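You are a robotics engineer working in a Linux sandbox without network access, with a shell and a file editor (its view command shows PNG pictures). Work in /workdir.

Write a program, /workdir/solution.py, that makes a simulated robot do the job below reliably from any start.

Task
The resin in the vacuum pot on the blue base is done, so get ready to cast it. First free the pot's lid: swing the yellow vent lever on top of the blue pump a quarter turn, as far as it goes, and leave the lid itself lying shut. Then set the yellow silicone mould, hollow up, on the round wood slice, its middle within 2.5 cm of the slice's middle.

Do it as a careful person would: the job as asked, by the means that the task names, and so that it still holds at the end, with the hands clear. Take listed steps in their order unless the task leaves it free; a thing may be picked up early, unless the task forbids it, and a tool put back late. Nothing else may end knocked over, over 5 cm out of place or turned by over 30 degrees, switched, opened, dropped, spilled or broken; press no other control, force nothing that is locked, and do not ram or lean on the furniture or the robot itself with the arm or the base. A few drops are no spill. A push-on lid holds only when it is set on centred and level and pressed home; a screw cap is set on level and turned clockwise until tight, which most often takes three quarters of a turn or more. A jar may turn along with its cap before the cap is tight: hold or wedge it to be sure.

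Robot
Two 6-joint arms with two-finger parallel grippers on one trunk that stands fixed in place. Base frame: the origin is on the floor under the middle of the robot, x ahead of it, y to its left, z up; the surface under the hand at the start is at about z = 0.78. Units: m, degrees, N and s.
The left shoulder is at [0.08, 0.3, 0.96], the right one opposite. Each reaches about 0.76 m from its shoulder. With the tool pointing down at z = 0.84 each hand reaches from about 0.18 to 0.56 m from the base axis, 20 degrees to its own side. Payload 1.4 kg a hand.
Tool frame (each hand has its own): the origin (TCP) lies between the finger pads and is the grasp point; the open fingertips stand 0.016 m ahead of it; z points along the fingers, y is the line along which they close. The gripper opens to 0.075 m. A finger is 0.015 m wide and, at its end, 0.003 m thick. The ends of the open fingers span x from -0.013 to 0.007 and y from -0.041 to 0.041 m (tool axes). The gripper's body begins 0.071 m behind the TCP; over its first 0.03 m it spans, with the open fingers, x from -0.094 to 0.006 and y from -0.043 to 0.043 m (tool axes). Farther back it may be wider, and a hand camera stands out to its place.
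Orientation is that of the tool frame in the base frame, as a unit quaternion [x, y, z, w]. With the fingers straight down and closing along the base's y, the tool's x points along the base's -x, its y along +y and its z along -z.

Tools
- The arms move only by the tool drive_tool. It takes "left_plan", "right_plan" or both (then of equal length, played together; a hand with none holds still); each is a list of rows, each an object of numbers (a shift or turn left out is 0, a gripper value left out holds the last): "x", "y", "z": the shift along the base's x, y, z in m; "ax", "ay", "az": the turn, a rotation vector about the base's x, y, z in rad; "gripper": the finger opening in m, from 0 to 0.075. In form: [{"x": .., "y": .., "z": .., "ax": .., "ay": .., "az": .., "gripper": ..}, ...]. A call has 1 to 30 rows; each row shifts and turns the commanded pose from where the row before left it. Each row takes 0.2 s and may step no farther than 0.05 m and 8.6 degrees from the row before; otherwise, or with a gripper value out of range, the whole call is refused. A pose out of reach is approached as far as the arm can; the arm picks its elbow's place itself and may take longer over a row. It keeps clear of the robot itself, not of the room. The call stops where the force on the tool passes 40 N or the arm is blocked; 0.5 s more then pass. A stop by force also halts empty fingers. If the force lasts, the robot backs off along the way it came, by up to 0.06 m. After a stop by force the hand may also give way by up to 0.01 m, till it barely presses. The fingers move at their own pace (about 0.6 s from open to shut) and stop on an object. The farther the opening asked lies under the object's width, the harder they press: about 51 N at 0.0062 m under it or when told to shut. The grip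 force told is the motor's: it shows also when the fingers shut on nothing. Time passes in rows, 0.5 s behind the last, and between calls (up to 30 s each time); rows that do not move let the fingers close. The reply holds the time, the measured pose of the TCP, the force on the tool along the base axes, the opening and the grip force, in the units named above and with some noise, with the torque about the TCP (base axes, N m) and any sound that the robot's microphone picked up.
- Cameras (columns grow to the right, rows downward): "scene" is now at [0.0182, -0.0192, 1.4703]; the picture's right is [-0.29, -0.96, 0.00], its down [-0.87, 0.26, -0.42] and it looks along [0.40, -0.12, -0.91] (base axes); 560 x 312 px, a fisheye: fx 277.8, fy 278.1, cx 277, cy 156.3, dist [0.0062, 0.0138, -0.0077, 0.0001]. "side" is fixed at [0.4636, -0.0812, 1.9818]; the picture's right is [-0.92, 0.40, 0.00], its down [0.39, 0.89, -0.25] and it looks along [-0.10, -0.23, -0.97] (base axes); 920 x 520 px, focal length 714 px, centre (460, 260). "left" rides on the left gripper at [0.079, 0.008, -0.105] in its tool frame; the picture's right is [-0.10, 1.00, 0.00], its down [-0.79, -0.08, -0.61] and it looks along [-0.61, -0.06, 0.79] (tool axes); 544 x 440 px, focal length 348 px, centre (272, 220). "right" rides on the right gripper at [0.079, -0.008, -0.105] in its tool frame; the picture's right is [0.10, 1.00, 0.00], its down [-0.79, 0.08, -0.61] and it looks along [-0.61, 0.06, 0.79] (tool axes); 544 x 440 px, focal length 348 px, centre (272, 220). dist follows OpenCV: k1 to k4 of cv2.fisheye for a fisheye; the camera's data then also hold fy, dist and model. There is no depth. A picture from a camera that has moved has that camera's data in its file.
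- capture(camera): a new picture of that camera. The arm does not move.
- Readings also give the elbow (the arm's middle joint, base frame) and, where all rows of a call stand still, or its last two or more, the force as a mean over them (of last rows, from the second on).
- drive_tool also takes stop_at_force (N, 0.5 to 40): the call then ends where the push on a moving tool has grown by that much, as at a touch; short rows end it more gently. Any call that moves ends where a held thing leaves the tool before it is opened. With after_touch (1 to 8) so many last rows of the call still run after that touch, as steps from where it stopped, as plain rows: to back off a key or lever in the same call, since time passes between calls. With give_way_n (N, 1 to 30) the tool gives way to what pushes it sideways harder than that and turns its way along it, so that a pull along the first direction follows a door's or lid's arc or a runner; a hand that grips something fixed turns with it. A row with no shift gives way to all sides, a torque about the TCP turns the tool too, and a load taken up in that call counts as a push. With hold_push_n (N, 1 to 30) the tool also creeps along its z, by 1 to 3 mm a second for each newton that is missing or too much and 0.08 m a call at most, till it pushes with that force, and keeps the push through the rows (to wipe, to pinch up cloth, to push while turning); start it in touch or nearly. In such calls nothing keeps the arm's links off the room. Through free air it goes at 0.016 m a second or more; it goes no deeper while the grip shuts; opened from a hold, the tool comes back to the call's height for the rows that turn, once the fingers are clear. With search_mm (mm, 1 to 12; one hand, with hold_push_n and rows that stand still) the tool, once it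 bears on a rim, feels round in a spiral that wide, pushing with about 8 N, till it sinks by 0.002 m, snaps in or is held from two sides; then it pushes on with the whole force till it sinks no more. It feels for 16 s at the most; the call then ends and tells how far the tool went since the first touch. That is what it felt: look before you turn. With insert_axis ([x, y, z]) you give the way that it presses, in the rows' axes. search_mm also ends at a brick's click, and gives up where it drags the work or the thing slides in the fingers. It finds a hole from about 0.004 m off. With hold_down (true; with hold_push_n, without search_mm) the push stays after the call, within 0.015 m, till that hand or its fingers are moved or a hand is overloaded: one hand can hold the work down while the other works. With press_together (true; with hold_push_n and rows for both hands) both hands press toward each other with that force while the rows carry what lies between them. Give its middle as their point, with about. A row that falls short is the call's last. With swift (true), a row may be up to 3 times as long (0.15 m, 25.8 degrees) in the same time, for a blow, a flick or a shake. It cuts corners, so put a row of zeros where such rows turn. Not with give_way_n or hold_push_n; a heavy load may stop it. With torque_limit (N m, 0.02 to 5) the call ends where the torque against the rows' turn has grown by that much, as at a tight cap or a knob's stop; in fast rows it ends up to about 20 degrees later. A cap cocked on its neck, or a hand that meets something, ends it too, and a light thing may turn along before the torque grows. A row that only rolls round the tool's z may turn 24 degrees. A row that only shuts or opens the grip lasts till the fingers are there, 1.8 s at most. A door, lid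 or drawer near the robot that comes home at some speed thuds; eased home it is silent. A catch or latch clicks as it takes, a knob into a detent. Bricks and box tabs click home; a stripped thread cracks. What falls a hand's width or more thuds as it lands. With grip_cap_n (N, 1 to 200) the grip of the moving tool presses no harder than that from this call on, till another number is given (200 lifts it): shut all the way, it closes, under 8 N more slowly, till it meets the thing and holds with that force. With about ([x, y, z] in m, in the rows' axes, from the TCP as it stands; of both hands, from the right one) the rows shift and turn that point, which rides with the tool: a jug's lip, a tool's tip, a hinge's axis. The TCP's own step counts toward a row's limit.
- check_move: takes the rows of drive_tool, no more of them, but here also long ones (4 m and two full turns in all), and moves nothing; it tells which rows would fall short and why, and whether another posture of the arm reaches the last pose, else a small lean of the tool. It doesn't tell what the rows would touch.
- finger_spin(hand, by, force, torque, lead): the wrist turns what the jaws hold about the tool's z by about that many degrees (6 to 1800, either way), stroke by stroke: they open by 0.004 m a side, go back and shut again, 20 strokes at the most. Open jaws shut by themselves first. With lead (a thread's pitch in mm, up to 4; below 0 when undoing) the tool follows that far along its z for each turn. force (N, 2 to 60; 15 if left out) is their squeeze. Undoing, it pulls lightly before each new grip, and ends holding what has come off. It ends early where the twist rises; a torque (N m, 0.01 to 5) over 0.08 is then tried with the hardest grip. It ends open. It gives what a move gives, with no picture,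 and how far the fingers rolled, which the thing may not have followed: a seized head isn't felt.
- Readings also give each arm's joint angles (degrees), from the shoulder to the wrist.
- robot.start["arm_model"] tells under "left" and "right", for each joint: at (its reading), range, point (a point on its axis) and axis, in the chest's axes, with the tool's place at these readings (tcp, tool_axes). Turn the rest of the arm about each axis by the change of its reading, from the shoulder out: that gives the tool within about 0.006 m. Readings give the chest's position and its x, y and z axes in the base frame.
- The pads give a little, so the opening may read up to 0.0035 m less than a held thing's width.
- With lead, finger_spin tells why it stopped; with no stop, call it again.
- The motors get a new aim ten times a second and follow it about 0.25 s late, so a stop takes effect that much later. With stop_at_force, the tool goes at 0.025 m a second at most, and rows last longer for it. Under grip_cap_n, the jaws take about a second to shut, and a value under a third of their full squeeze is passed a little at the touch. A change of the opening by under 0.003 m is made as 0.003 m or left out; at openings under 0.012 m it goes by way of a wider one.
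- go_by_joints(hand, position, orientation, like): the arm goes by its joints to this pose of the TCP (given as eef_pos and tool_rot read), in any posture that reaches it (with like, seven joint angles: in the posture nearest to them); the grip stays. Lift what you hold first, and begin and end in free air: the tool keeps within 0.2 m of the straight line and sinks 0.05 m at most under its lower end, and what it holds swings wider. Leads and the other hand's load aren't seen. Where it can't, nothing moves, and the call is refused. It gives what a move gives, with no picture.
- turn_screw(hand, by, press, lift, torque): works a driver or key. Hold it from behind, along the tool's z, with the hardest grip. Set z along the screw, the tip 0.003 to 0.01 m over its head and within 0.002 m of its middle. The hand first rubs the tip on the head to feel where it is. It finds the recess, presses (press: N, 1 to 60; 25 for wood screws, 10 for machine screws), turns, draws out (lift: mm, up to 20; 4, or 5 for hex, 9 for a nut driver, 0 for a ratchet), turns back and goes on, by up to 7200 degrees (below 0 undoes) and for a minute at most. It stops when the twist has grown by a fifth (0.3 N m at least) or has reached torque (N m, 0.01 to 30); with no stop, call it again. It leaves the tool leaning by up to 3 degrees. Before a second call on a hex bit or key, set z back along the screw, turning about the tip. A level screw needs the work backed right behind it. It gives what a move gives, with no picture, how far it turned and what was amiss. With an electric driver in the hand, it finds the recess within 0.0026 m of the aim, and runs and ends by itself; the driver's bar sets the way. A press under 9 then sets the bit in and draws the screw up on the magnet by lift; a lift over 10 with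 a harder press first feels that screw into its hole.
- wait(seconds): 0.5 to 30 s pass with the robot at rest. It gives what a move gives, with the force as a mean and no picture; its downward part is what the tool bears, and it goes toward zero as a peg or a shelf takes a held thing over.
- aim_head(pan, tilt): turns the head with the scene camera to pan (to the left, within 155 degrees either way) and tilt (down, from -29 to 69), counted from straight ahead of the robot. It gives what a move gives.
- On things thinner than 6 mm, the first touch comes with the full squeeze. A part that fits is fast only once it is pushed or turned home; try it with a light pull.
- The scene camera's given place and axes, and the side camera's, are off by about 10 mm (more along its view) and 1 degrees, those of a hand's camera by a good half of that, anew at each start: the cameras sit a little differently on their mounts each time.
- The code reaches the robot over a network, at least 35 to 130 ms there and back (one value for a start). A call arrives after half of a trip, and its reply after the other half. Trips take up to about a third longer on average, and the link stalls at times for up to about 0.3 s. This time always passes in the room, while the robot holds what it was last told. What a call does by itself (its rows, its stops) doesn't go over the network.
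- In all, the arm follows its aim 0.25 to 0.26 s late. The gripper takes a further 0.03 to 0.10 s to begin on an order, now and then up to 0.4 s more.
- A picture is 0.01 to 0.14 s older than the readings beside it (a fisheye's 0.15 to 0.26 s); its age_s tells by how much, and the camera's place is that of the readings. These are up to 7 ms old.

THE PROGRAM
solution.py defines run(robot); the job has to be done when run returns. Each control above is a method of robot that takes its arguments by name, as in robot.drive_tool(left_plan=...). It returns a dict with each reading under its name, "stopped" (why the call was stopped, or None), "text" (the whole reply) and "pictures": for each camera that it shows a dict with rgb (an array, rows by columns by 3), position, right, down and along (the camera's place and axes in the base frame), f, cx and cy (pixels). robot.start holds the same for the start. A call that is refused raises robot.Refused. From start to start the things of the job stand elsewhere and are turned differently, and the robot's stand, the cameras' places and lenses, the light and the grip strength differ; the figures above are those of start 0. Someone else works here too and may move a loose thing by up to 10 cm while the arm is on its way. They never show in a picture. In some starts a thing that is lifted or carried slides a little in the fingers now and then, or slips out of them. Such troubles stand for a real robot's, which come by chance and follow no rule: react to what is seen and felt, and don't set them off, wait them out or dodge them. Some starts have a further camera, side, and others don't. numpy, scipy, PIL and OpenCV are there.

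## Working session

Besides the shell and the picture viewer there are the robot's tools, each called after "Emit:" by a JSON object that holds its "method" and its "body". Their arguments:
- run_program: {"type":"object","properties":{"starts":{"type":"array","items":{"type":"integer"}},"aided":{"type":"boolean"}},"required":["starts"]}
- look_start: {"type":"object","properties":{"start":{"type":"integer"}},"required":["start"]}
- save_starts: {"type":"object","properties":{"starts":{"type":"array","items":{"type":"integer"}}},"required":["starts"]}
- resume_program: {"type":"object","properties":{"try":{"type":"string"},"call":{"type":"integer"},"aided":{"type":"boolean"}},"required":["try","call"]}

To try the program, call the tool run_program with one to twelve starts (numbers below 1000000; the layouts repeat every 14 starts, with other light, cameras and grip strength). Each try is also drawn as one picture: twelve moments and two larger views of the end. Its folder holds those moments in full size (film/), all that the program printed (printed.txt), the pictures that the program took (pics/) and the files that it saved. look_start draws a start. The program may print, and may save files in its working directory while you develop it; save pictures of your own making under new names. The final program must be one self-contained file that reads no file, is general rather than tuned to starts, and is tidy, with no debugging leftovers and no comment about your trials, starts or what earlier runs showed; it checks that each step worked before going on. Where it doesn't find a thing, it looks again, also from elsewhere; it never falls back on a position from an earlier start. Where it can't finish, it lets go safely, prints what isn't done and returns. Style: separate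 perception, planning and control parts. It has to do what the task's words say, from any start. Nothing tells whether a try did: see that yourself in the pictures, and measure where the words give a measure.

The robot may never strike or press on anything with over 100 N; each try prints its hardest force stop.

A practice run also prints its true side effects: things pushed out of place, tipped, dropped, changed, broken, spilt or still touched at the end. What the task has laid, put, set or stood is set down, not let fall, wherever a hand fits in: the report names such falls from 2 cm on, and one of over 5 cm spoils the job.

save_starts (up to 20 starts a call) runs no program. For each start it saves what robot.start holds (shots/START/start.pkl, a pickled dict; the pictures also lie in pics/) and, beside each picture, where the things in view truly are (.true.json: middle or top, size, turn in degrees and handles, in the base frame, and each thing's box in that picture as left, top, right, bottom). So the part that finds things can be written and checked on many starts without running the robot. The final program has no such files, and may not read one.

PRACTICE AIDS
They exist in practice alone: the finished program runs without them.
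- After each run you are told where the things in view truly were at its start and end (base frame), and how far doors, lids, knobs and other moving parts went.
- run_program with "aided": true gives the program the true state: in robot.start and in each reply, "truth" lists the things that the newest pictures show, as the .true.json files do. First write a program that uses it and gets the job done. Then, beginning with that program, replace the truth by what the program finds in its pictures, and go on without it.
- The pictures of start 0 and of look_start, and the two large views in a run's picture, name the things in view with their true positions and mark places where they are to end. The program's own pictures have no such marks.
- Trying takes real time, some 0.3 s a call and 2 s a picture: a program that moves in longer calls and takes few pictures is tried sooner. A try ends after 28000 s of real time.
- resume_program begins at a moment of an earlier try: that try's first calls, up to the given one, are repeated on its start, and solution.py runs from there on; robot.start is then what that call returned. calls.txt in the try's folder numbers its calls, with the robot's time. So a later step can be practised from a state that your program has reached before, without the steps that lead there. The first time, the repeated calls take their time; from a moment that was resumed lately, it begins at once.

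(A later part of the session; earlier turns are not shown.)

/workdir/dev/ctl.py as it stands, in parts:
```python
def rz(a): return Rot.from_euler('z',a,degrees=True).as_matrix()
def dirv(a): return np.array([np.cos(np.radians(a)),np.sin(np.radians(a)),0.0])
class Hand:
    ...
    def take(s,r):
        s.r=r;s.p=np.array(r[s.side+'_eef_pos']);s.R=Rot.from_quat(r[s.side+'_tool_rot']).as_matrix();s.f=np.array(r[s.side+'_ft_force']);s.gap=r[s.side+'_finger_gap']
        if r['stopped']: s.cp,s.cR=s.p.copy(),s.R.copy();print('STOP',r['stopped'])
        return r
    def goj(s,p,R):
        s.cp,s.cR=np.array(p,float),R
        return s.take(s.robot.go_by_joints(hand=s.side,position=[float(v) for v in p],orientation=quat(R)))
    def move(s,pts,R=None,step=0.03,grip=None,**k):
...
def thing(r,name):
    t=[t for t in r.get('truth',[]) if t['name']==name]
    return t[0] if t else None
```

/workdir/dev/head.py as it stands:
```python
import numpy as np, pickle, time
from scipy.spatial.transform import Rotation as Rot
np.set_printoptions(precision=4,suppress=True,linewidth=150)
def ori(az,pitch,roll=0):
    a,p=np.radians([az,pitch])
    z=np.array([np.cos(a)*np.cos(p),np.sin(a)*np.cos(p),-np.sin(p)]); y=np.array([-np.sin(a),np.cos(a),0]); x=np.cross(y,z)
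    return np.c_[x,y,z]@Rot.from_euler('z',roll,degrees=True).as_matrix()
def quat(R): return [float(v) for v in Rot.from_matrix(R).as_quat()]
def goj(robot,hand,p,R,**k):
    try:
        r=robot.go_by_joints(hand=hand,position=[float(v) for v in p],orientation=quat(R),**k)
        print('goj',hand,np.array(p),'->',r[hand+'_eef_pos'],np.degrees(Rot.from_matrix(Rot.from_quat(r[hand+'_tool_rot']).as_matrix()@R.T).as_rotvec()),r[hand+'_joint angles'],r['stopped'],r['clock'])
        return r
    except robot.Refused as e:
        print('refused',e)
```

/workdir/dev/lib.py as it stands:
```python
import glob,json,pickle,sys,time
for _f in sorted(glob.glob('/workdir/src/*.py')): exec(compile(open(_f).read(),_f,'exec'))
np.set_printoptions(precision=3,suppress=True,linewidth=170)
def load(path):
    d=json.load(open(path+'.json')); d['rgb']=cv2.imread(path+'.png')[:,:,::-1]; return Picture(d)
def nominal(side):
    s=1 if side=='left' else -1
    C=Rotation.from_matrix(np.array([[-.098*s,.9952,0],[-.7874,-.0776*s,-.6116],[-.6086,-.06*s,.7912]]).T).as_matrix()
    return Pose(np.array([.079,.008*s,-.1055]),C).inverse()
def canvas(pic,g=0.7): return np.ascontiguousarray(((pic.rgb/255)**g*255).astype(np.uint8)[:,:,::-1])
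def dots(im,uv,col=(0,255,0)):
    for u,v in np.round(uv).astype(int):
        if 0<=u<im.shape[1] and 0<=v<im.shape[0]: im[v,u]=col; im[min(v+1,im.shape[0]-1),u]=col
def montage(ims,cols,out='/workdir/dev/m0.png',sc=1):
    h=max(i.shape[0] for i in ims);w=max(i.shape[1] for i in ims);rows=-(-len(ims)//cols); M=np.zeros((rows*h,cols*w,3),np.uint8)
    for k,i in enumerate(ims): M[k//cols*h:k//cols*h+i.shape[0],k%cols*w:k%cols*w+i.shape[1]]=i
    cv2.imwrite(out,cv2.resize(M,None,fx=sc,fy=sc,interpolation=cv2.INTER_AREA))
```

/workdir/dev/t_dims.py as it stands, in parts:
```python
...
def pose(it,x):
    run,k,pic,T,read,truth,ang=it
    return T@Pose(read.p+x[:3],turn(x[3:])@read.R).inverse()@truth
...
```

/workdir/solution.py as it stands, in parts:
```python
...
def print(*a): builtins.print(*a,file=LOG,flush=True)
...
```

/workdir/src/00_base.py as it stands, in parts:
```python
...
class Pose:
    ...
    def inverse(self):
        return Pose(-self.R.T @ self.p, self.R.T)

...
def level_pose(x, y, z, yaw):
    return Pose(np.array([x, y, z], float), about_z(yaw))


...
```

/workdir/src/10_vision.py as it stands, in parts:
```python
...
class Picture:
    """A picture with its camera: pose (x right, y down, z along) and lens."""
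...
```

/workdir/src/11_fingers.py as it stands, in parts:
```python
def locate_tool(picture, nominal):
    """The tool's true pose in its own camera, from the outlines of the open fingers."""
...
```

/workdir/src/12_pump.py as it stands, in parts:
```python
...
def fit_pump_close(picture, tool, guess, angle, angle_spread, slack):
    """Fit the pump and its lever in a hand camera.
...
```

```bash
cd /workdir; cat dev/head.py dev/kinlib.py dev/ctl.py > solution.py; cat >> solution.py <<'E'
def run(robot):
    v=thing(robot.start,'vent valve'); piv=np.array(v['pivot']); d=np.array(v['handles'][0])-piv
    h=round((np.degrees(np.arctan2(d[1],d[0]))+90)/45)*45; Rp=rz(h); O=np.r_[piv[:2],0]
    OUT=[]
    for side,a in ((('left',-10),('right',20)) if h==0 else (('left',-15),)):
        H=Hand(robot,side);REC=[]
        def cap(tag):
            c=robot.capture(camera=side)['pictures'][side]; REC.append((tag,c,H.r[side+'_eef_pos'],H.r[side+'_tool_rot'],H.r[side+'_joint angles'],H.cp.copy(),H.f))
        def after(tag):
            cap(tag); H.take(robot.wait(seconds=0.5)); cap('b'); H.take(robot.wait(seconds=1.5)); cap('b')
        R=ori(a+h,35); P=O+Rp@(-dirv(a)*0.15+[0,0,0.98])
        H.move([H.p+[0,0,0.12]],step=0.045)
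        H.goj(P+[0,0,.03],R); after('goj')
        H.move([P],step=0.03); after('down30')
        H.move([P+[0,0,.03]],step=0.03); after('up30')
        H.move([P],ori(a+h,15)); after('pitch')
        H.move([P+Rp@dirv(a)*0.03]); after('fwd30')
        H.move([P-Rp@dirv(a+90)*0.02]); after('side')
        H.move([P+[0,0,.03]],R,step=0.005); after('slow')
        OUT.append((side,O,h,REC))
        H.goj([0.3,0.3 if side=='left' else -0.3,1.0],ori(0,80))
    pickle.dump(OUT,open('rec.pkl','wb'))
E
cat > dev/t_play2.py <<'E'
from lib import *
for run in sys.argv[1:]:
  for side,O,h,REC in pickle.load(open(f'runs/{run}/rec.pkl','rb')):
    N=nominal(side);truth=level_pose(O[0],O[1],.78,h)
    T=max((locate_tool(Picture(r[1]),N) for r in REC[:6]),key=lambda r:r[1])[0];out=[]
    for (tag,c,p,q,j,cp,f) in REC:
        pic=Picture(c);read=pic.pose@N;guess=T@read.inverse()@truth
        P,a,fit=fit_pump_close(pic,T,guess,0,3,0.015);tool=truth@P.inverse()@T
        out.append(f"{'' if tag=='b' else chr(10)+tag+str(np.round(j).astype(int))} r{(read.p[2]-cp[2])*1000:.0f} e{np.round((tool.p-read.p)*1000).astype(int)}|")
    print(run,side,''.join(out))
E
```

```text
(no output)
```

Emit:
{"method": "run_program", "body": {"starts": [12,1], "aided": true}}

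```text
start 12: the program ran to its end; ended at 75 s after 88 calls; force stops 0; side effects: none; picture: runs/008_start12/film.png
truly, at the start (base frame, m): vent valve middle [0.75, 0.055, 0.959], turned to 0.0 degrees (shut 0.0, open 90.0); yellow silicone mould middle [0.302, 0.163, 0.788], turned 162.0 degrees; large wood slice face top [0.415, 0.19, 0.794], turned -140.0 degrees; rough wood slice middle [0.415, 0.19, 0.787], turned -90.0 degrees; big rusty nail middle [0.506, -0.382, 0.786], turned -97.0 degrees; big rusty nail middle [0.484, -0.429, 0.786], turned 124.0 degrees; rusty nail middle [0.553, -0.33, 0.785], turned -73.0 degrees; kitchen scale tare button middle [0.496, -0.168, 0.799], slid to -0.0 (shut 0.0, open 0.002); rusty nail middle [0.508, -0.415, 0.785], turned 34.0 degrees; rusty nail middle [0.532, -0.434, 0.785], turned -117.0 degrees; compass middle [0.546, -0.434, 0.79], turned -73.0 degrees; rusty nail middle [0.618, -0.333, 0.785], turned -45.0 degrees; dry piece of bark middle [0.631, -0.388, 0.786], turned -90.0 degrees; kitchen scale middle [0.58, -0.11, 0.789], turned -88.0 degrees; resin-wet nail middle [0.52, -0.579, 0.792], turned -90.0 degrees; resin-wet nail middle [0.515, -0.581, 0.792], turned 91.0 degrees
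truly, at the end (base frame, m): vent valve middle [0.75, 0.055, 0.959], turned to 0.0 degrees (shut 0.0, open 90.0); yellow silicone mould middle [0.302, 0.163, 0.788], turned 162.0 degrees; large wood slice face top [0.415, 0.19, 0.794], turned -140.0 degrees; rough wood slice middle [0.415, 0.19, 0.787], turned -90.0 degrees; big rusty nail middle [0.506, -0.382, 0.786], turned -97.0 degrees; kitchen scale tare button middle [0.496, -0.168, 0.799], slid to -0.0 (shut 0.0, open 0.002); big rusty nail middle [0.484, -0.429, 0.786], turned 124.0 degrees; rusty nail middle [0.508, -0.415, 0.785], turned 34.0 degrees; rusty nail middle [0.553, -0.33, 0.785], turned -73.0 degrees; rusty nail middle [0.532, -0.434, 0.785], turned -117.0 degrees; compass middle [0.546, -0.434, 0.79], turned -73.0 degrees; rusty nail middle [0.618, -0.333, 0.785], turned -45.0 degrees; kitchen scale middle [0.58, -0.11, 0.789], turned -88.0 degrees; dry piece of bark middle [0.631, -0.388, 0.786], turned -90.0 degrees; resin-wet nail middle [0.52, -0.579, 0.792], turned -90.0 degrees; resin-wet nail middle [0.515, -0.581, 0.792], turned 91.0 degrees
truly, parts that move: vent valve turns from 0 (shut) to 90 (open) degrees: 0 at the start, 0 to 0 on the way, 0 at the end; kitchen scale tare button slides from 0 (shut) to 2 (open) mm: -0 at the start, -0 to -0 on the way, -0 at the end; vacuum pump switch turns from -14 (shut) to 14 (open) degrees: -14 at the start, -14 to -14 on the way, -14 at the end; degasser lid turns from 0 (shut) to 100 (open) degrees: -0 at the start, -0 to -0 on the way, -0 at the end; vacuum gauge needle turns from 0 (shut) to 275 (open) degrees: -0 at the start, -0 to -0 on the way, -0 at the end

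start 1: the program ran to its end; ended at 37 s after 44 calls; force stops 0; side effects: none; picture: runs/008_start1/film.png
truly, at the start (base frame, m): vent valve middle [0.545, 0.7, 0.959], turned to 0.0 degrees (shut 0.0, open 90.0); yellow silicone mould middle [0.381, 0.172, 0.788], turned -136.0 degrees; large wood slice face top [0.294, 0.327, 0.794], turned 138.0 degrees; plastic cup middle [0.368, 0.75, 0.871], turned 0.0 degrees; degasser lid middle [0.368, 0.754, 0.954], turned to -0.0 degrees (shut 0.0, open 100.0); sponge middle [-0.06, 0.63, 0.816]; rough wood slice middle [0.294, 0.327, 0.787], turned -172.0 degrees
truly, at the end (base frame, m): vent valve middle [0.545, 0.7, 0.959], turned to 0.0 degrees (shut 0.0, open 90.0); yellow silicone mould middle [0.381, 0.172, 0.788], turned -136.0 degrees; large wood slice face top [0.294, 0.327, 0.794], turned 138.0 degrees; rough wood slice middle [0.294, 0.327, 0.787], turned -172.0 degrees
truly, parts that move: vent valve turns from 0 (shut) to 90 (open) degrees: 0 at the start, 0 to 0 on the way, 0 at the end; degasser lid turns from 0 (shut) to 100 (open) degrees: -0 at the start, -0 to -0 on the way, -0 at the end; vacuum gauge needle turns from 0 (shut) to 275 (open) degrees: -0 at the start, -0 to -0 on the way, -0 at the end
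```

```bash
cd /workdir/dev; python3 t_play2.py 008_start12 008_start1
```

```text
008_start12 left 
goj[ 23  31   0  72  22 100   7] r8 e[ 3  4 -8]| r8 e[ 3  4 -8]| r8 e[ 3  4 -8]|
down30[ 23  31   0  78  16 100   7] r7 e[ 1  6 -6]| r7 e[ 1  5 -7]| r7 e[ 1  5 -6]|
up30[ 23  31   0  73  22 100   7] r-1 e[ 3  4 -9]| r-0 e[ 2  4 -9]| r-0 e[ 2  4 -9]|
pitch[ 24  27   0 104 -24 104   4] r-8 e[-10   4 -11]| r-8 e[-10   4 -12]| r-8 e[ -9   4 -11]|
fwd30[ 24  30   0  96 -22 103   4] r10 e[ -3   3 -10]| r10 e[ -3   3 -10]| r10 e[ -3   3 -10]|
side[ 26  28   0 102 -23 106   4] r-6 e[  4   5 -12]| r-7 e[  4   5 -12]| r-7 e[  4   5 -12]|
slow[ 23  31   0  73  21 101   7] r4 e[ 3  4 -8]| r4 e[ 3  4 -9]| r4 e[ 3  4 -8]|
008_start12 right 
goj[33 49  0 43 34 99  7] r4 e[-8  3  7]| r5 e[-7  1  7]| r5 e[-7  1  6]|
down30[ 32  48   0  52  26 100   7] r-5 e[-3 -1 11]| r-4 e[-3  0 11]| r-5 e[-4 -1 11]|
up30[ 32  49   0  44  33 100   7] r-2 e[-6  0  7]| r-1 e[-6  0  7]| r-1 e[-7  0  7]|
pitch[ 33  38   0  85 -17 103   4] r-7 e[-8 -4  8]| r-7 e[-8 -5  8]| r-7 e[-8 -4  8]|
fwd30[ 33  43   0  75 -14 102   4] r10 e[-8  0  9]| r10 e[-8  1  9]| r10 e[-9  0  9]|
side[ 31  37   0  87 -18 101   3] r-9 e[-8 -1  8]| r-9 e[-8 -2  8]| r-9 e[-8 -1  8]|
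slow[ 32  49   0  43  34 100   7] r6 e[-6 -1  7]| r6 e[-6 -1  7]| r5 e[-5 -1  7]|
008_start1 left 
goj[-20  24   0  80  36 132  39] r-2 e[-5  7  6]| r-2 e[-5  6  4]| r-2 e[-6  7  6]|
down30[-20  24   0  86  30 132  39] r3 e[-4  6  5]| r2 e[-4  6  5]| r2 e[-4  6  5]|
up30[-20  24   0  81  36 132  39] r-6 e[-5  6  6]| r-6 e[-6  8  6]| r-5 e[-7  8  6]|
pitch[-16  21   0 108 -11 145  24] r-4 e[-11   7  10]| r-4 e[-11   7  10]| r-4 e[-11   7  10]|
fwd30[-19  23   0 105 -13 143  21] r2 e[-9  6 10]| r2 e[-9  6  9]| r2 e[-9  6  9]|
side[-15  23   0 104  -9 147  24] r2 e[-8  5 10]| r3 e[-8  6 10]| r3 e[-9  6 10]|
slow[-20  23   0  80  36 133  39] r5 e[-6  8  6]| r5 e[-7  9  7]| r5 e[-5  7  5]|
```

```bash
cd /workdir; ls; ls src dev runs; wc -l src/* dev/*.py; cat src/00_base.py src/01_shapes.py
```

```text
dev
pics
runs
shots
solution.py
src
start0
dev:
ba0.py
ctl.py
exp_push.py
head.py
kin.py
kin2.py
kinlib.py
lib.py
m0.png
m1.png
mont.py
runs
shots
side.py
summ.py
t_dims.py
t_fing.py
t_play.py
t_play2.py
t_pump.py

runs:
002_start3
003_start9
004_start0
004_start1
004_start10
004_start3
005_start1
005_start10
005_start3
006_start1
006_start3
007_start1
007_start15
008_start1
008_start12

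src:
00_base.py
01_shapes.py
10_vision.py
11_fingers.py
12_pump.py
  100 src/00_base.py
   25 src/01_shapes.py
  184 src/10_vision.py
   32 src/11_fingers.py
   56 src/12_pump.py
   29 dev/ba0.py
   28 dev/ctl.py
  117 dev/exp_push.py
   15 dev/head.py
   39 dev/kin.py
   62 dev/kin2.py
   37 dev/kinlib.py
   17 dev/lib.py
   13 dev/mont.py
   15 dev/side.py
   22 dev/summ.py
   49 dev/t_dims.py
   10 dev/t_fing.py
   10 dev/t_play.py
   10 dev/t_play2.py
   26 dev/t_pump.py
  896 total
"""Vent the vacuum pot, then set the silicone mould on the wood slice.

The file has four parts: shapes and geometry, perception (model fits in the head
and hand cameras), planning (reach and clearance), and control (the job itself).
Lengths are in metres and angles in degrees unless noted.
"""
import itertools
from dataclasses import dataclass, replace

import cv2
import numpy as np
from scipy.spatial.transform import Rotation

# ---------------------------------------------------------------------------
# Shapes and geometry
# ---------------------------------------------------------------------------

UP = np.array([0.0, 0.0, 1.0])
TABLE_Z = 0.78


def unit(v):
    v = np.asarray(v, float)
    return v / np.linalg.norm(v, axis=-1, keepdims=True)


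def wrap(angle, period=360.0):
    return (angle + period / 2) % period - period / 2


def heading(angle):
    """The level unit vector at this azimuth."""
    return np.array([np.cos(np.radians(angle)), np.sin(np.radians(angle)), 0.0])


def azimuth(v):
    return np.degrees(np.arctan2(v[1], v[0]))


def about_z(angle):
    return np.column_stack([heading(angle), heading(angle + 90), UP])


def turn(rotation_vector):
    """The matrix of a rotation vector given in degrees."""
    return cv2.Rodrigues(np.radians(np.asarray(rotation_vector, float)))[0]


def turn_between(start, end):
    """The rotation vector, in degrees, that takes one orientation to the other."""
    return Rotation.from_matrix(end @ start.T).as_rotvec(degrees=True)


def tool_axes(yaw, pitch):
    """The tool points along azimuth yaw, pitch below level; its jaws close level."""
    z = heading(yaw) * np.cos(np.radians(pitch)) - UP * np.sin(np.radians(pitch))
    y = heading(yaw + 90)
    return np.column_stack([np.cross(y, z), y, z])


@dataclass(frozen=True)
class Pose:
    """A frame: its origin and its axes (as columns) in a parent frame."""
    p: np.ndarray
    R: np.ndarray

    def __call__(self, points):
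        return np.asarray(points, float) @ self.R.T + self.p

    def __matmul__(self, other):
        return Pose(self(other.p), self.R @ other.R)

    def inverse(self):
        return Pose(-self.R.T @ self.p, self.R.T)

    def shifted(self, shift):
        return Pose(self.p + shift, self.R)

    @property
    def yaw(self):
        return azimuth(self.R[:, 0])


def level_pose(x, y, z, yaw):
    return Pose(np.array([x, y, z], float), about_z(yaw))


def rounded_box(low, high, radius, slabs=2):
    """Points whose convex hull is a box with rounded edges."""
    low, high = np.array(low) + radius, np.array(high) - radius
    corners = list(itertools.product(np.linspace(low[0], high[0], slabs), *zip(low[1:], high[1:])))
    ball = unit([d for d in itertools.product((-1, -0.45, 0, 0.45, 1), repeat=3) if max(map(abs, d)) == 1])
    return (np.array(corners)[:, None] + radius * ball).reshape(-1, 3)


def cylinder(x, y, radius, bottom, top, sides=48):
    """Points whose convex hull is an upright cylinder."""
    ring = np.array([radius * heading(a) + [x, y, 0] for a in np.arange(sides) * 360 / sides])
    return np.vstack([ring + UP * bottom, ring + UP * top])

# The pump's frame: origin on the table under the lever's pivot, x toward the pump's
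# back, y toward the pot.  The shut lever points along -y and opens clockwise to -x.
BODY_BOX = ((-0.0598, -0.0549, 0.03), (0.159, 0.0549, 0.15))
PLINTH_BOX = ((-0.07, -0.06, 0.0), (0.17, 0.27, 0.03))
POT_BOX = ((-0.045, 0.065, 0.03), (0.17, 0.255, 0.22))
LEVER_REACH, LEVER_TAIL, LEVER_HALF_WIDTH, LEVER_Z = 0.0418, 0.0078, 0.0058, 0.179
LEVER_TRAVEL = 90.0
BODY = rounded_box(*BODY_BOX, 0.008, slabs=5)
PLINTH = rounded_box(*PLINTH_BOX, 0.004)
POT = cylinder(0.05, 0.16, 0.085, 0.03, 0.175)
GAUGE = cylinder(0.0, 0.112, 0.028, -0.0688, -0.0598)[:, [2, 0, 1]]
LEVER = rounded_box((-LEVER_TAIL, -LEVER_HALF_WIDTH, LEVER_Z - 0.0077),
                    (LEVER_REACH, LEVER_HALF_WIDTH, LEVER_Z + 0.0077), 0.0025)

# The outline of the open +y finger as its hand's camera sees it, in the tool frame.
OPEN = 0.075
FINGER_OUTLINE = np.array([(0.006, 0.0512, -0.025), (0.006, 0.045, -0.0106), (0.006, 0.0399, 0.016),
                           (0.006, 0.0375, 0.016), (-0.0045, 0.0375, 0.0155), (-0.0334, 0.0375, -0.0256)])


def lever_frame(angle):
    """The lever's frame in the pump's, opened by this angle."""
    return level_pose(0, 0, 0, -90 - angle)
```

```bash
cd /workdir; cat src/10_vision.py src/11_fingers.py src/12_pump.py
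```

```text
# ---------------------------------------------------------------------------
# Perception
# ---------------------------------------------------------------------------

class Picture:
    """A picture with its camera: pose (x right, y down, z along) and lens."""

    def __init__(self, data):
        self.rgb = cv2.GaussianBlur(np.asarray(data["rgb"], np.float32), (0, 0), 0.7)
        axes = np.column_stack([data["right"], data["down"], data["along"]])
        self.pose = Pose(np.array(data["position"], float), Rotation.from_matrix(axes).as_matrix())
        self.focal = np.array([data["f"], data.get("fy", data["f"])], float)
        self.centre = np.array([data["cx"], data["cy"]], float) - 0.5
        self.dist = np.array(data["dist"], float) if data.get("model") == "fisheye" else None
        self.size = np.array(self.rgb.shape[1::-1])
        red, green, blue = np.log(np.moveaxis(self.rgb, 2, 0) + 10)
        self.light = (red + green + blue) / 3
        self.blue = blue - red
        self.yellow = 1.5 * green - 0.5 * red - blue

    def _bend(self, angle):
        return angle * np.polyval(np.r_[self.dist[::-1], 1], angle ** 2)

    def project(self, points):
        """The pixels of points given in the camera's frame."""
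        side, depth = points[..., :2], points[..., 2:]
        if self.dist is None:
            return side / np.maximum(depth, 1e-4) * self.focal + self.centre
        off_axis = np.linalg.norm(side, axis=-1, keepdims=True) + 1e-9
        bent = self._bend(np.minimum(np.arctan2(off_axis, depth), 1.5))
        return side / off_axis * bent * self.focal + self.centre

    def ray(self, pixel):
        """The direction, in the camera's frame, in which a pixel looks."""
        side = (np.asarray(pixel, float) - self.centre) / self.focal
        if self.dist is None:
            return unit(np.r_[side, 1])
        angles = np.linspace(0, 1.4, 141)
        bent = np.linalg.norm(side) + 1e-9
        angle = np.interp(bent, self._bend(angles), angles)
        return np.r_[side / bent * np.sin(angle), np.cos(angle)]

    def shows(self, pixels, margin=4):
        return np.all((pixels > margin) & (pixels < self.size - 1 - margin), axis=-1)

    def mask(self, *clouds):
        """The pixels covered by convex shapes given in the camera's frame."""
        mask = np.zeros(self.light.shape, np.uint8)
        for cloud in clouds:
            cloud = cloud[cloud[:, 2] > 0.015]
            if len(cloud) > 2:
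                hull = cv2.convexHull(np.round(self.project(cloud) * 8).astype(np.int32))
                cv2.fillConvexPoly(mask, hull, 1, shift=3)
        return mask > 0


def sample(image, pixels):
    pixels = np.asarray(pixels, np.float32)
    return cv2.remap(image, pixels[..., 0], pixels[..., 1], cv2.INTER_LINEAR, borderMode=cv2.BORDER_REPLICATE)


def trace(picture, corners, spacing):
    """Evenly spaced points along a polyline, with its left-hand normals in the picture."""
    pixels = picture.project(corners)
    steps = np.diff(pixels, axis=0)
    lengths = np.linalg.norm(steps, axis=1) + 1e-9
    ends = np.cumsum(lengths)
    along = np.arange(spacing / 2, ends[-1], spacing)
    index = np.searchsorted(ends, along)
    share = 1 - (ends[index] - along) / lengths[index]
    near, far = corners[index], corners[index + 1]
    share = share * near[:, 2] / (share * near[:, 2] + (1 - share) * far[:, 2])
    normals = steps[index][:, ::-1] * [1, -1] / lengths[index, None]
    return near + share[:, None] * (far - near), normals


def silhouette(picture, placed, cloud, spacing):
    """Points on a convex shape's outline (in its own frame) and their outward normals."""
    points = placed(cloud)
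    points = points[points[:, 2] > 0.015]
    if len(points) < 3:
        return np.zeros((0, 3)), np.zeros((0, 2))
    hull = cv2.convexHull(picture.project(points).astype(np.float32), returnPoints=False).ravel()
    points, normals = trace(picture, points[np.r_[hull, hull[0]]], spacing)
    seen = picture.shows(picture.project(points))
    return placed.inverse()(points[seen]), normals[seen]


def behind_box(points, eye, box):
    """Which points a box hides from the eye."""
    rays = points - eye + 1e-9
    low, high = (np.array(box[0]) + 0.001 - eye) / rays, (np.array(box[1]) - 0.001 - eye) / rays
    enter, leave = np.minimum(low, high).max(axis=1), np.maximum(low, high).min(axis=1)
    return (enter < leave) & (enter < 0.97) & (leave > 0)


def find_edges(picture, cue, least, pixels, normals, reach):
    """Search along each normal for the place where the cue drops by at least `least`.

    Returns the pixels found, set on the nearest colour edge, and which searches succeeded.
    """
    offsets = np.arange(-reach - 2, reach + 3)
    profile = sample(cue, pixels[:, None] + offsets[:, None] * normals[:, None])
    drop = profile[:, :-4] - profile[:, 4:]
    best = np.argmax(np.minimum(drop, 3 * least + 0.3 * drop) * np.exp(-0.5 * (offsets[2:-2] / reach) ** 2), axis=1)
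    rows = np.arange(len(pixels))
    found = pixels + offsets[2:-2][best, None] * normals
    near = np.arange(-3, 3.1, 0.5)
    colours = sample(picture.rgb, found[:, None] + near[:, None] * normals[:, None])
    change = np.linalg.norm(colours[:, 2:] - colours[:, :-2], axis=2) * np.exp(-0.5 * (near[1:-1] / 2.5) ** 2)
    weight = np.maximum(change - 0.6 * change.max(axis=1, keepdims=True), 0) + 1e-9
    found = found + (weight @ near[1:-1] / weight.sum(axis=1))[:, None] * normals
    return found, drop[rows, best] > least


@dataclass
class Contour:
    """One part's outline for a fit: `place` maps the parameters to its pose in the camera."""
    name: str
    place: object
    points: np.ndarray
    normals: np.ndarray
    cue: np.ndarray
    least: float

    def only(self, keep):
        return replace(self, points=self.points[keep], normals=self.normals[keep])


@dataclass
class Fit:
    """The fitted parameters, and for each part how many outline points matched, of how many."""
    x: np.ndarray
    matched: dict
    tried: dict

    def share(self, name):
        return self.matched.get(name, 0) / max(self.tried.get(name, 0), 8)


def fit_contours(picture, contours, start, prior, spread, reaches, hidden=None):
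    """Move a model's parameters until its contours lie on the picture's edges.

    `contours(x)` lists the model's contours; `prior` and `spread` say what x is expected
    to be; `hidden` masks pixels that something else covers.
    """
    x, spread = np.array(start, float), np.array(spread, float)
    matched, tried = {}, {}
    for reach in reaches:
        parts, matched, tried = [], {}, {}
        for contour in contours(x):
            if hidden is not None and len(contour.points):
                u, v = picture.project(contour.place(x)(contour.points)).round().astype(int).T
                contour = contour.only(~hidden[v, u])
            if len(contour.points):
                pixels = picture.project(contour.place(x)(contour.points))
                edges, good = find_edges(picture, contour.cue, contour.least, pixels, contour.normals, reach)
                parts.append((contour.only(good), edges[good]))
                tried[contour.name] = len(good)
        if not parts:
            break

        def misses(x, parts=parts):
            return [np.sum((picture.project(c.place(x)(c.points)) - edges) * c.normals, axis=1) for c, edges in parts]

        error = np.concatenate(misses(x))
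        slope = np.column_stack([(np.concatenate(misses(x + 0.01 * step)) - error) / 0.01 for step in np.diag(spread)])
        step, scale = np.zeros(len(x)), max(0.7, reach / 4)
        for _ in range(6):
            weight = 0.25 / scale ** 2 / (1 + ((error + slope @ step) / scale) ** 2)
            step = -np.linalg.solve(slope.T * weight @ slope + np.eye(len(x)),
                                    slope.T * weight @ error + (x - prior) / spread)
        x = x + step * spread
        matched = {c.name: int(np.sum(np.abs(miss) < 1.5)) for (c, _), miss in zip(parts, misses(x))}
    return Fit(x, matched, tried)


def blobs(mask, least_area):
    """The pixel lists of a mask's connected regions, largest first."""
    count, labels, stats, _ = cv2.connectedComponentsWithStats(mask.astype(np.uint8))
    order = [i for i in 1 + np.argsort(-stats[1:count, cv2.CC_STAT_AREA]) if stats[i, cv2.CC_STAT_AREA] >= least_area]
    return [np.argwhere(labels == i)[:, ::-1].astype(float) for i in order[:12]]


def locate_tool(picture, nominal):
    """The tool's true pose in its own camera, from the outlines of the open fingers."""
    def place(x):
        return Pose(nominal.p + x[:3], turn(x[3:]) @ nominal.R)

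    def contours(x):
        found = []
        for name, corners in (("plus", FINGER_OUTLINE[::-1]), ("minus", FINGER_OUTLINE * [1, -1, 1])):
            points, normals = trace(picture, place(x)(corners), 2.5)
            found.append(Contour(name, place, place(x).inverse()(points), normals, -picture.light, 0.06))
        return found

    shifts = np.array(list(itertools.product(np.arange(-18, 19), np.arange(-18, 19), np.arange(-20, 21, 4)))) / 1000
    score = -40 * np.linalg.norm(shifts, axis=1) ** 2
    for contour in contours(np.zeros(6)):
        pixels = picture.project(nominal(contour.points[::2]) + shifts[:, None])
        normals = 2 * contour.normals[::2]
        drop = sample(contour.cue, pixels - normals) - sample(contour.cue, pixels + normals)
        score += np.clip(drop, -0.05, 0.2).mean(axis=1)
    fit = fit_contours(picture, contours, np.r_[shifts[np.argmax(score)], 0, 0, 0], np.zeros(6),
                       [0.006, 0.006, 0.006, 0.6, 0.6, 0.6], (4, 3, 3))
    return place(fit.x), min(fit.share("plus"), fit.share("minus"))


def gripper_mask(picture, tool, gap=OPEN):
    """The pixels that the gripper covers in its own camera."""
    finger = np.vstack([FINGER_OUTLINE, (0.006, 0.07, -0.06), (-0.06, 0.0375, -0.06)]) - [0, (OPEN - gap) / 2, 0]
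    palm = np.array(list(itertools.product((-0.094, 0.008), (-0.09, 0.09), (-0.08, -0.058))))
    mask = picture.mask(tool(finger), tool(finger * [1, -1, 1]), tool(palm))
    return cv2.dilate(mask.astype(np.uint8), np.ones((9, 9), np.uint8)) > 0


def pump_contours(picture, place, angle, spacing):
    """The outlines of the pump's body, gauge and lever that the camera can see.

    `place(x)` is the pump's pose in the camera and `angle(x)` the lever's opening.
    """
    def place_lever(x):
        return place(x) @ lever_frame(angle(x))

    def contours(x):
        eye = place(x).inverse().p
        body = Contour("body", place, *silhouette(picture, place(x), BODY, spacing), picture.blue, 0.12)
        body = body.only((body.points[:, 2] > BODY_BOX[0][2] + 0.012) & ~behind_box(body.points, eye, POT_BOX))
        gauge = Contour("gauge", place, *silhouette(picture, place(x), GAUGE, spacing), -picture.blue, 0.12)
        face = eye + (gauge.points - eye) * ((BODY_BOX[0][0] - eye[0]) / (gauge.points[:, :1] - eye[0]))
        gauge = gauge.only((eye[0] < -0.07) & (np.abs(face[:, 1]) < 0.05) & (face[:, 2] < 0.148))
        lever = Contour("lever", place_lever, *silhouette(picture, place_lever(x), LEVER, spacing / 2),
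                        picture.yellow + 0.5 * picture.light * (eye[2] > LEVER_Z + 0.03), 0.2)
        lever = lever.only(~behind_box(lever_frame(angle(x))(lever.points), eye, BODY_BOX))
        return [body, gauge, lever]
    return contours


def lever_blobs(picture, least_area):
    """The middles of strongly yellow patches."""
    grey = np.median(picture.yellow)
    found = []
    for level in (0.7, 1.0):
        found += [pixels.mean(axis=0) for pixels in blobs(picture.yellow > min(grey, 0.15) + level, least_area)]
    return found


def fit_pump_close(picture, tool, guess, angle, angle_spread, slack):
    """Fit the pump and its lever in a hand camera.

    `guess` is the pump's expected pose in the camera, good to about `slack` near the
    fingers.  Returns the pose, the lever's angle and the fit.
    """
    def place(x):
        spin = turn(x[3:6])
        return Pose(tool.p + spin @ (guess.p - tool.p) + x[:3], spin @ guess.R)

    contours = pump_contours(picture, place, lambda x: x[6], 6)
    hidden = gripper_mask(picture, tool)
    prior = np.r_[np.zeros(6), angle]
    spread = [slack] * 3 + [slack * 200] * 3 + [angle_spread]
    starts = [prior]
    middle = (guess @ lever_frame(angle))(LEVER.mean(axis=0))
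    for pixel in lever_blobs(picture, 60):
        shift = picture.ray(pixel) * np.linalg.norm(middle) - middle
        if np.linalg.norm(shift) < 4 * slack and all(np.linalg.norm(shift - s[:3]) > 0.004 for s in starts):
            starts.append(np.r_[shift, 0, 0, 0, angle])
    fits = [fit_contours(picture, contours, s, prior, spread, (24, 16, 12, 8, 5, 4, 3), hidden) for s in starts]
    best = max(fits, key=lambda fit: sum(fit.matched.values()))
    return place(best.x), best.x[6], best
```

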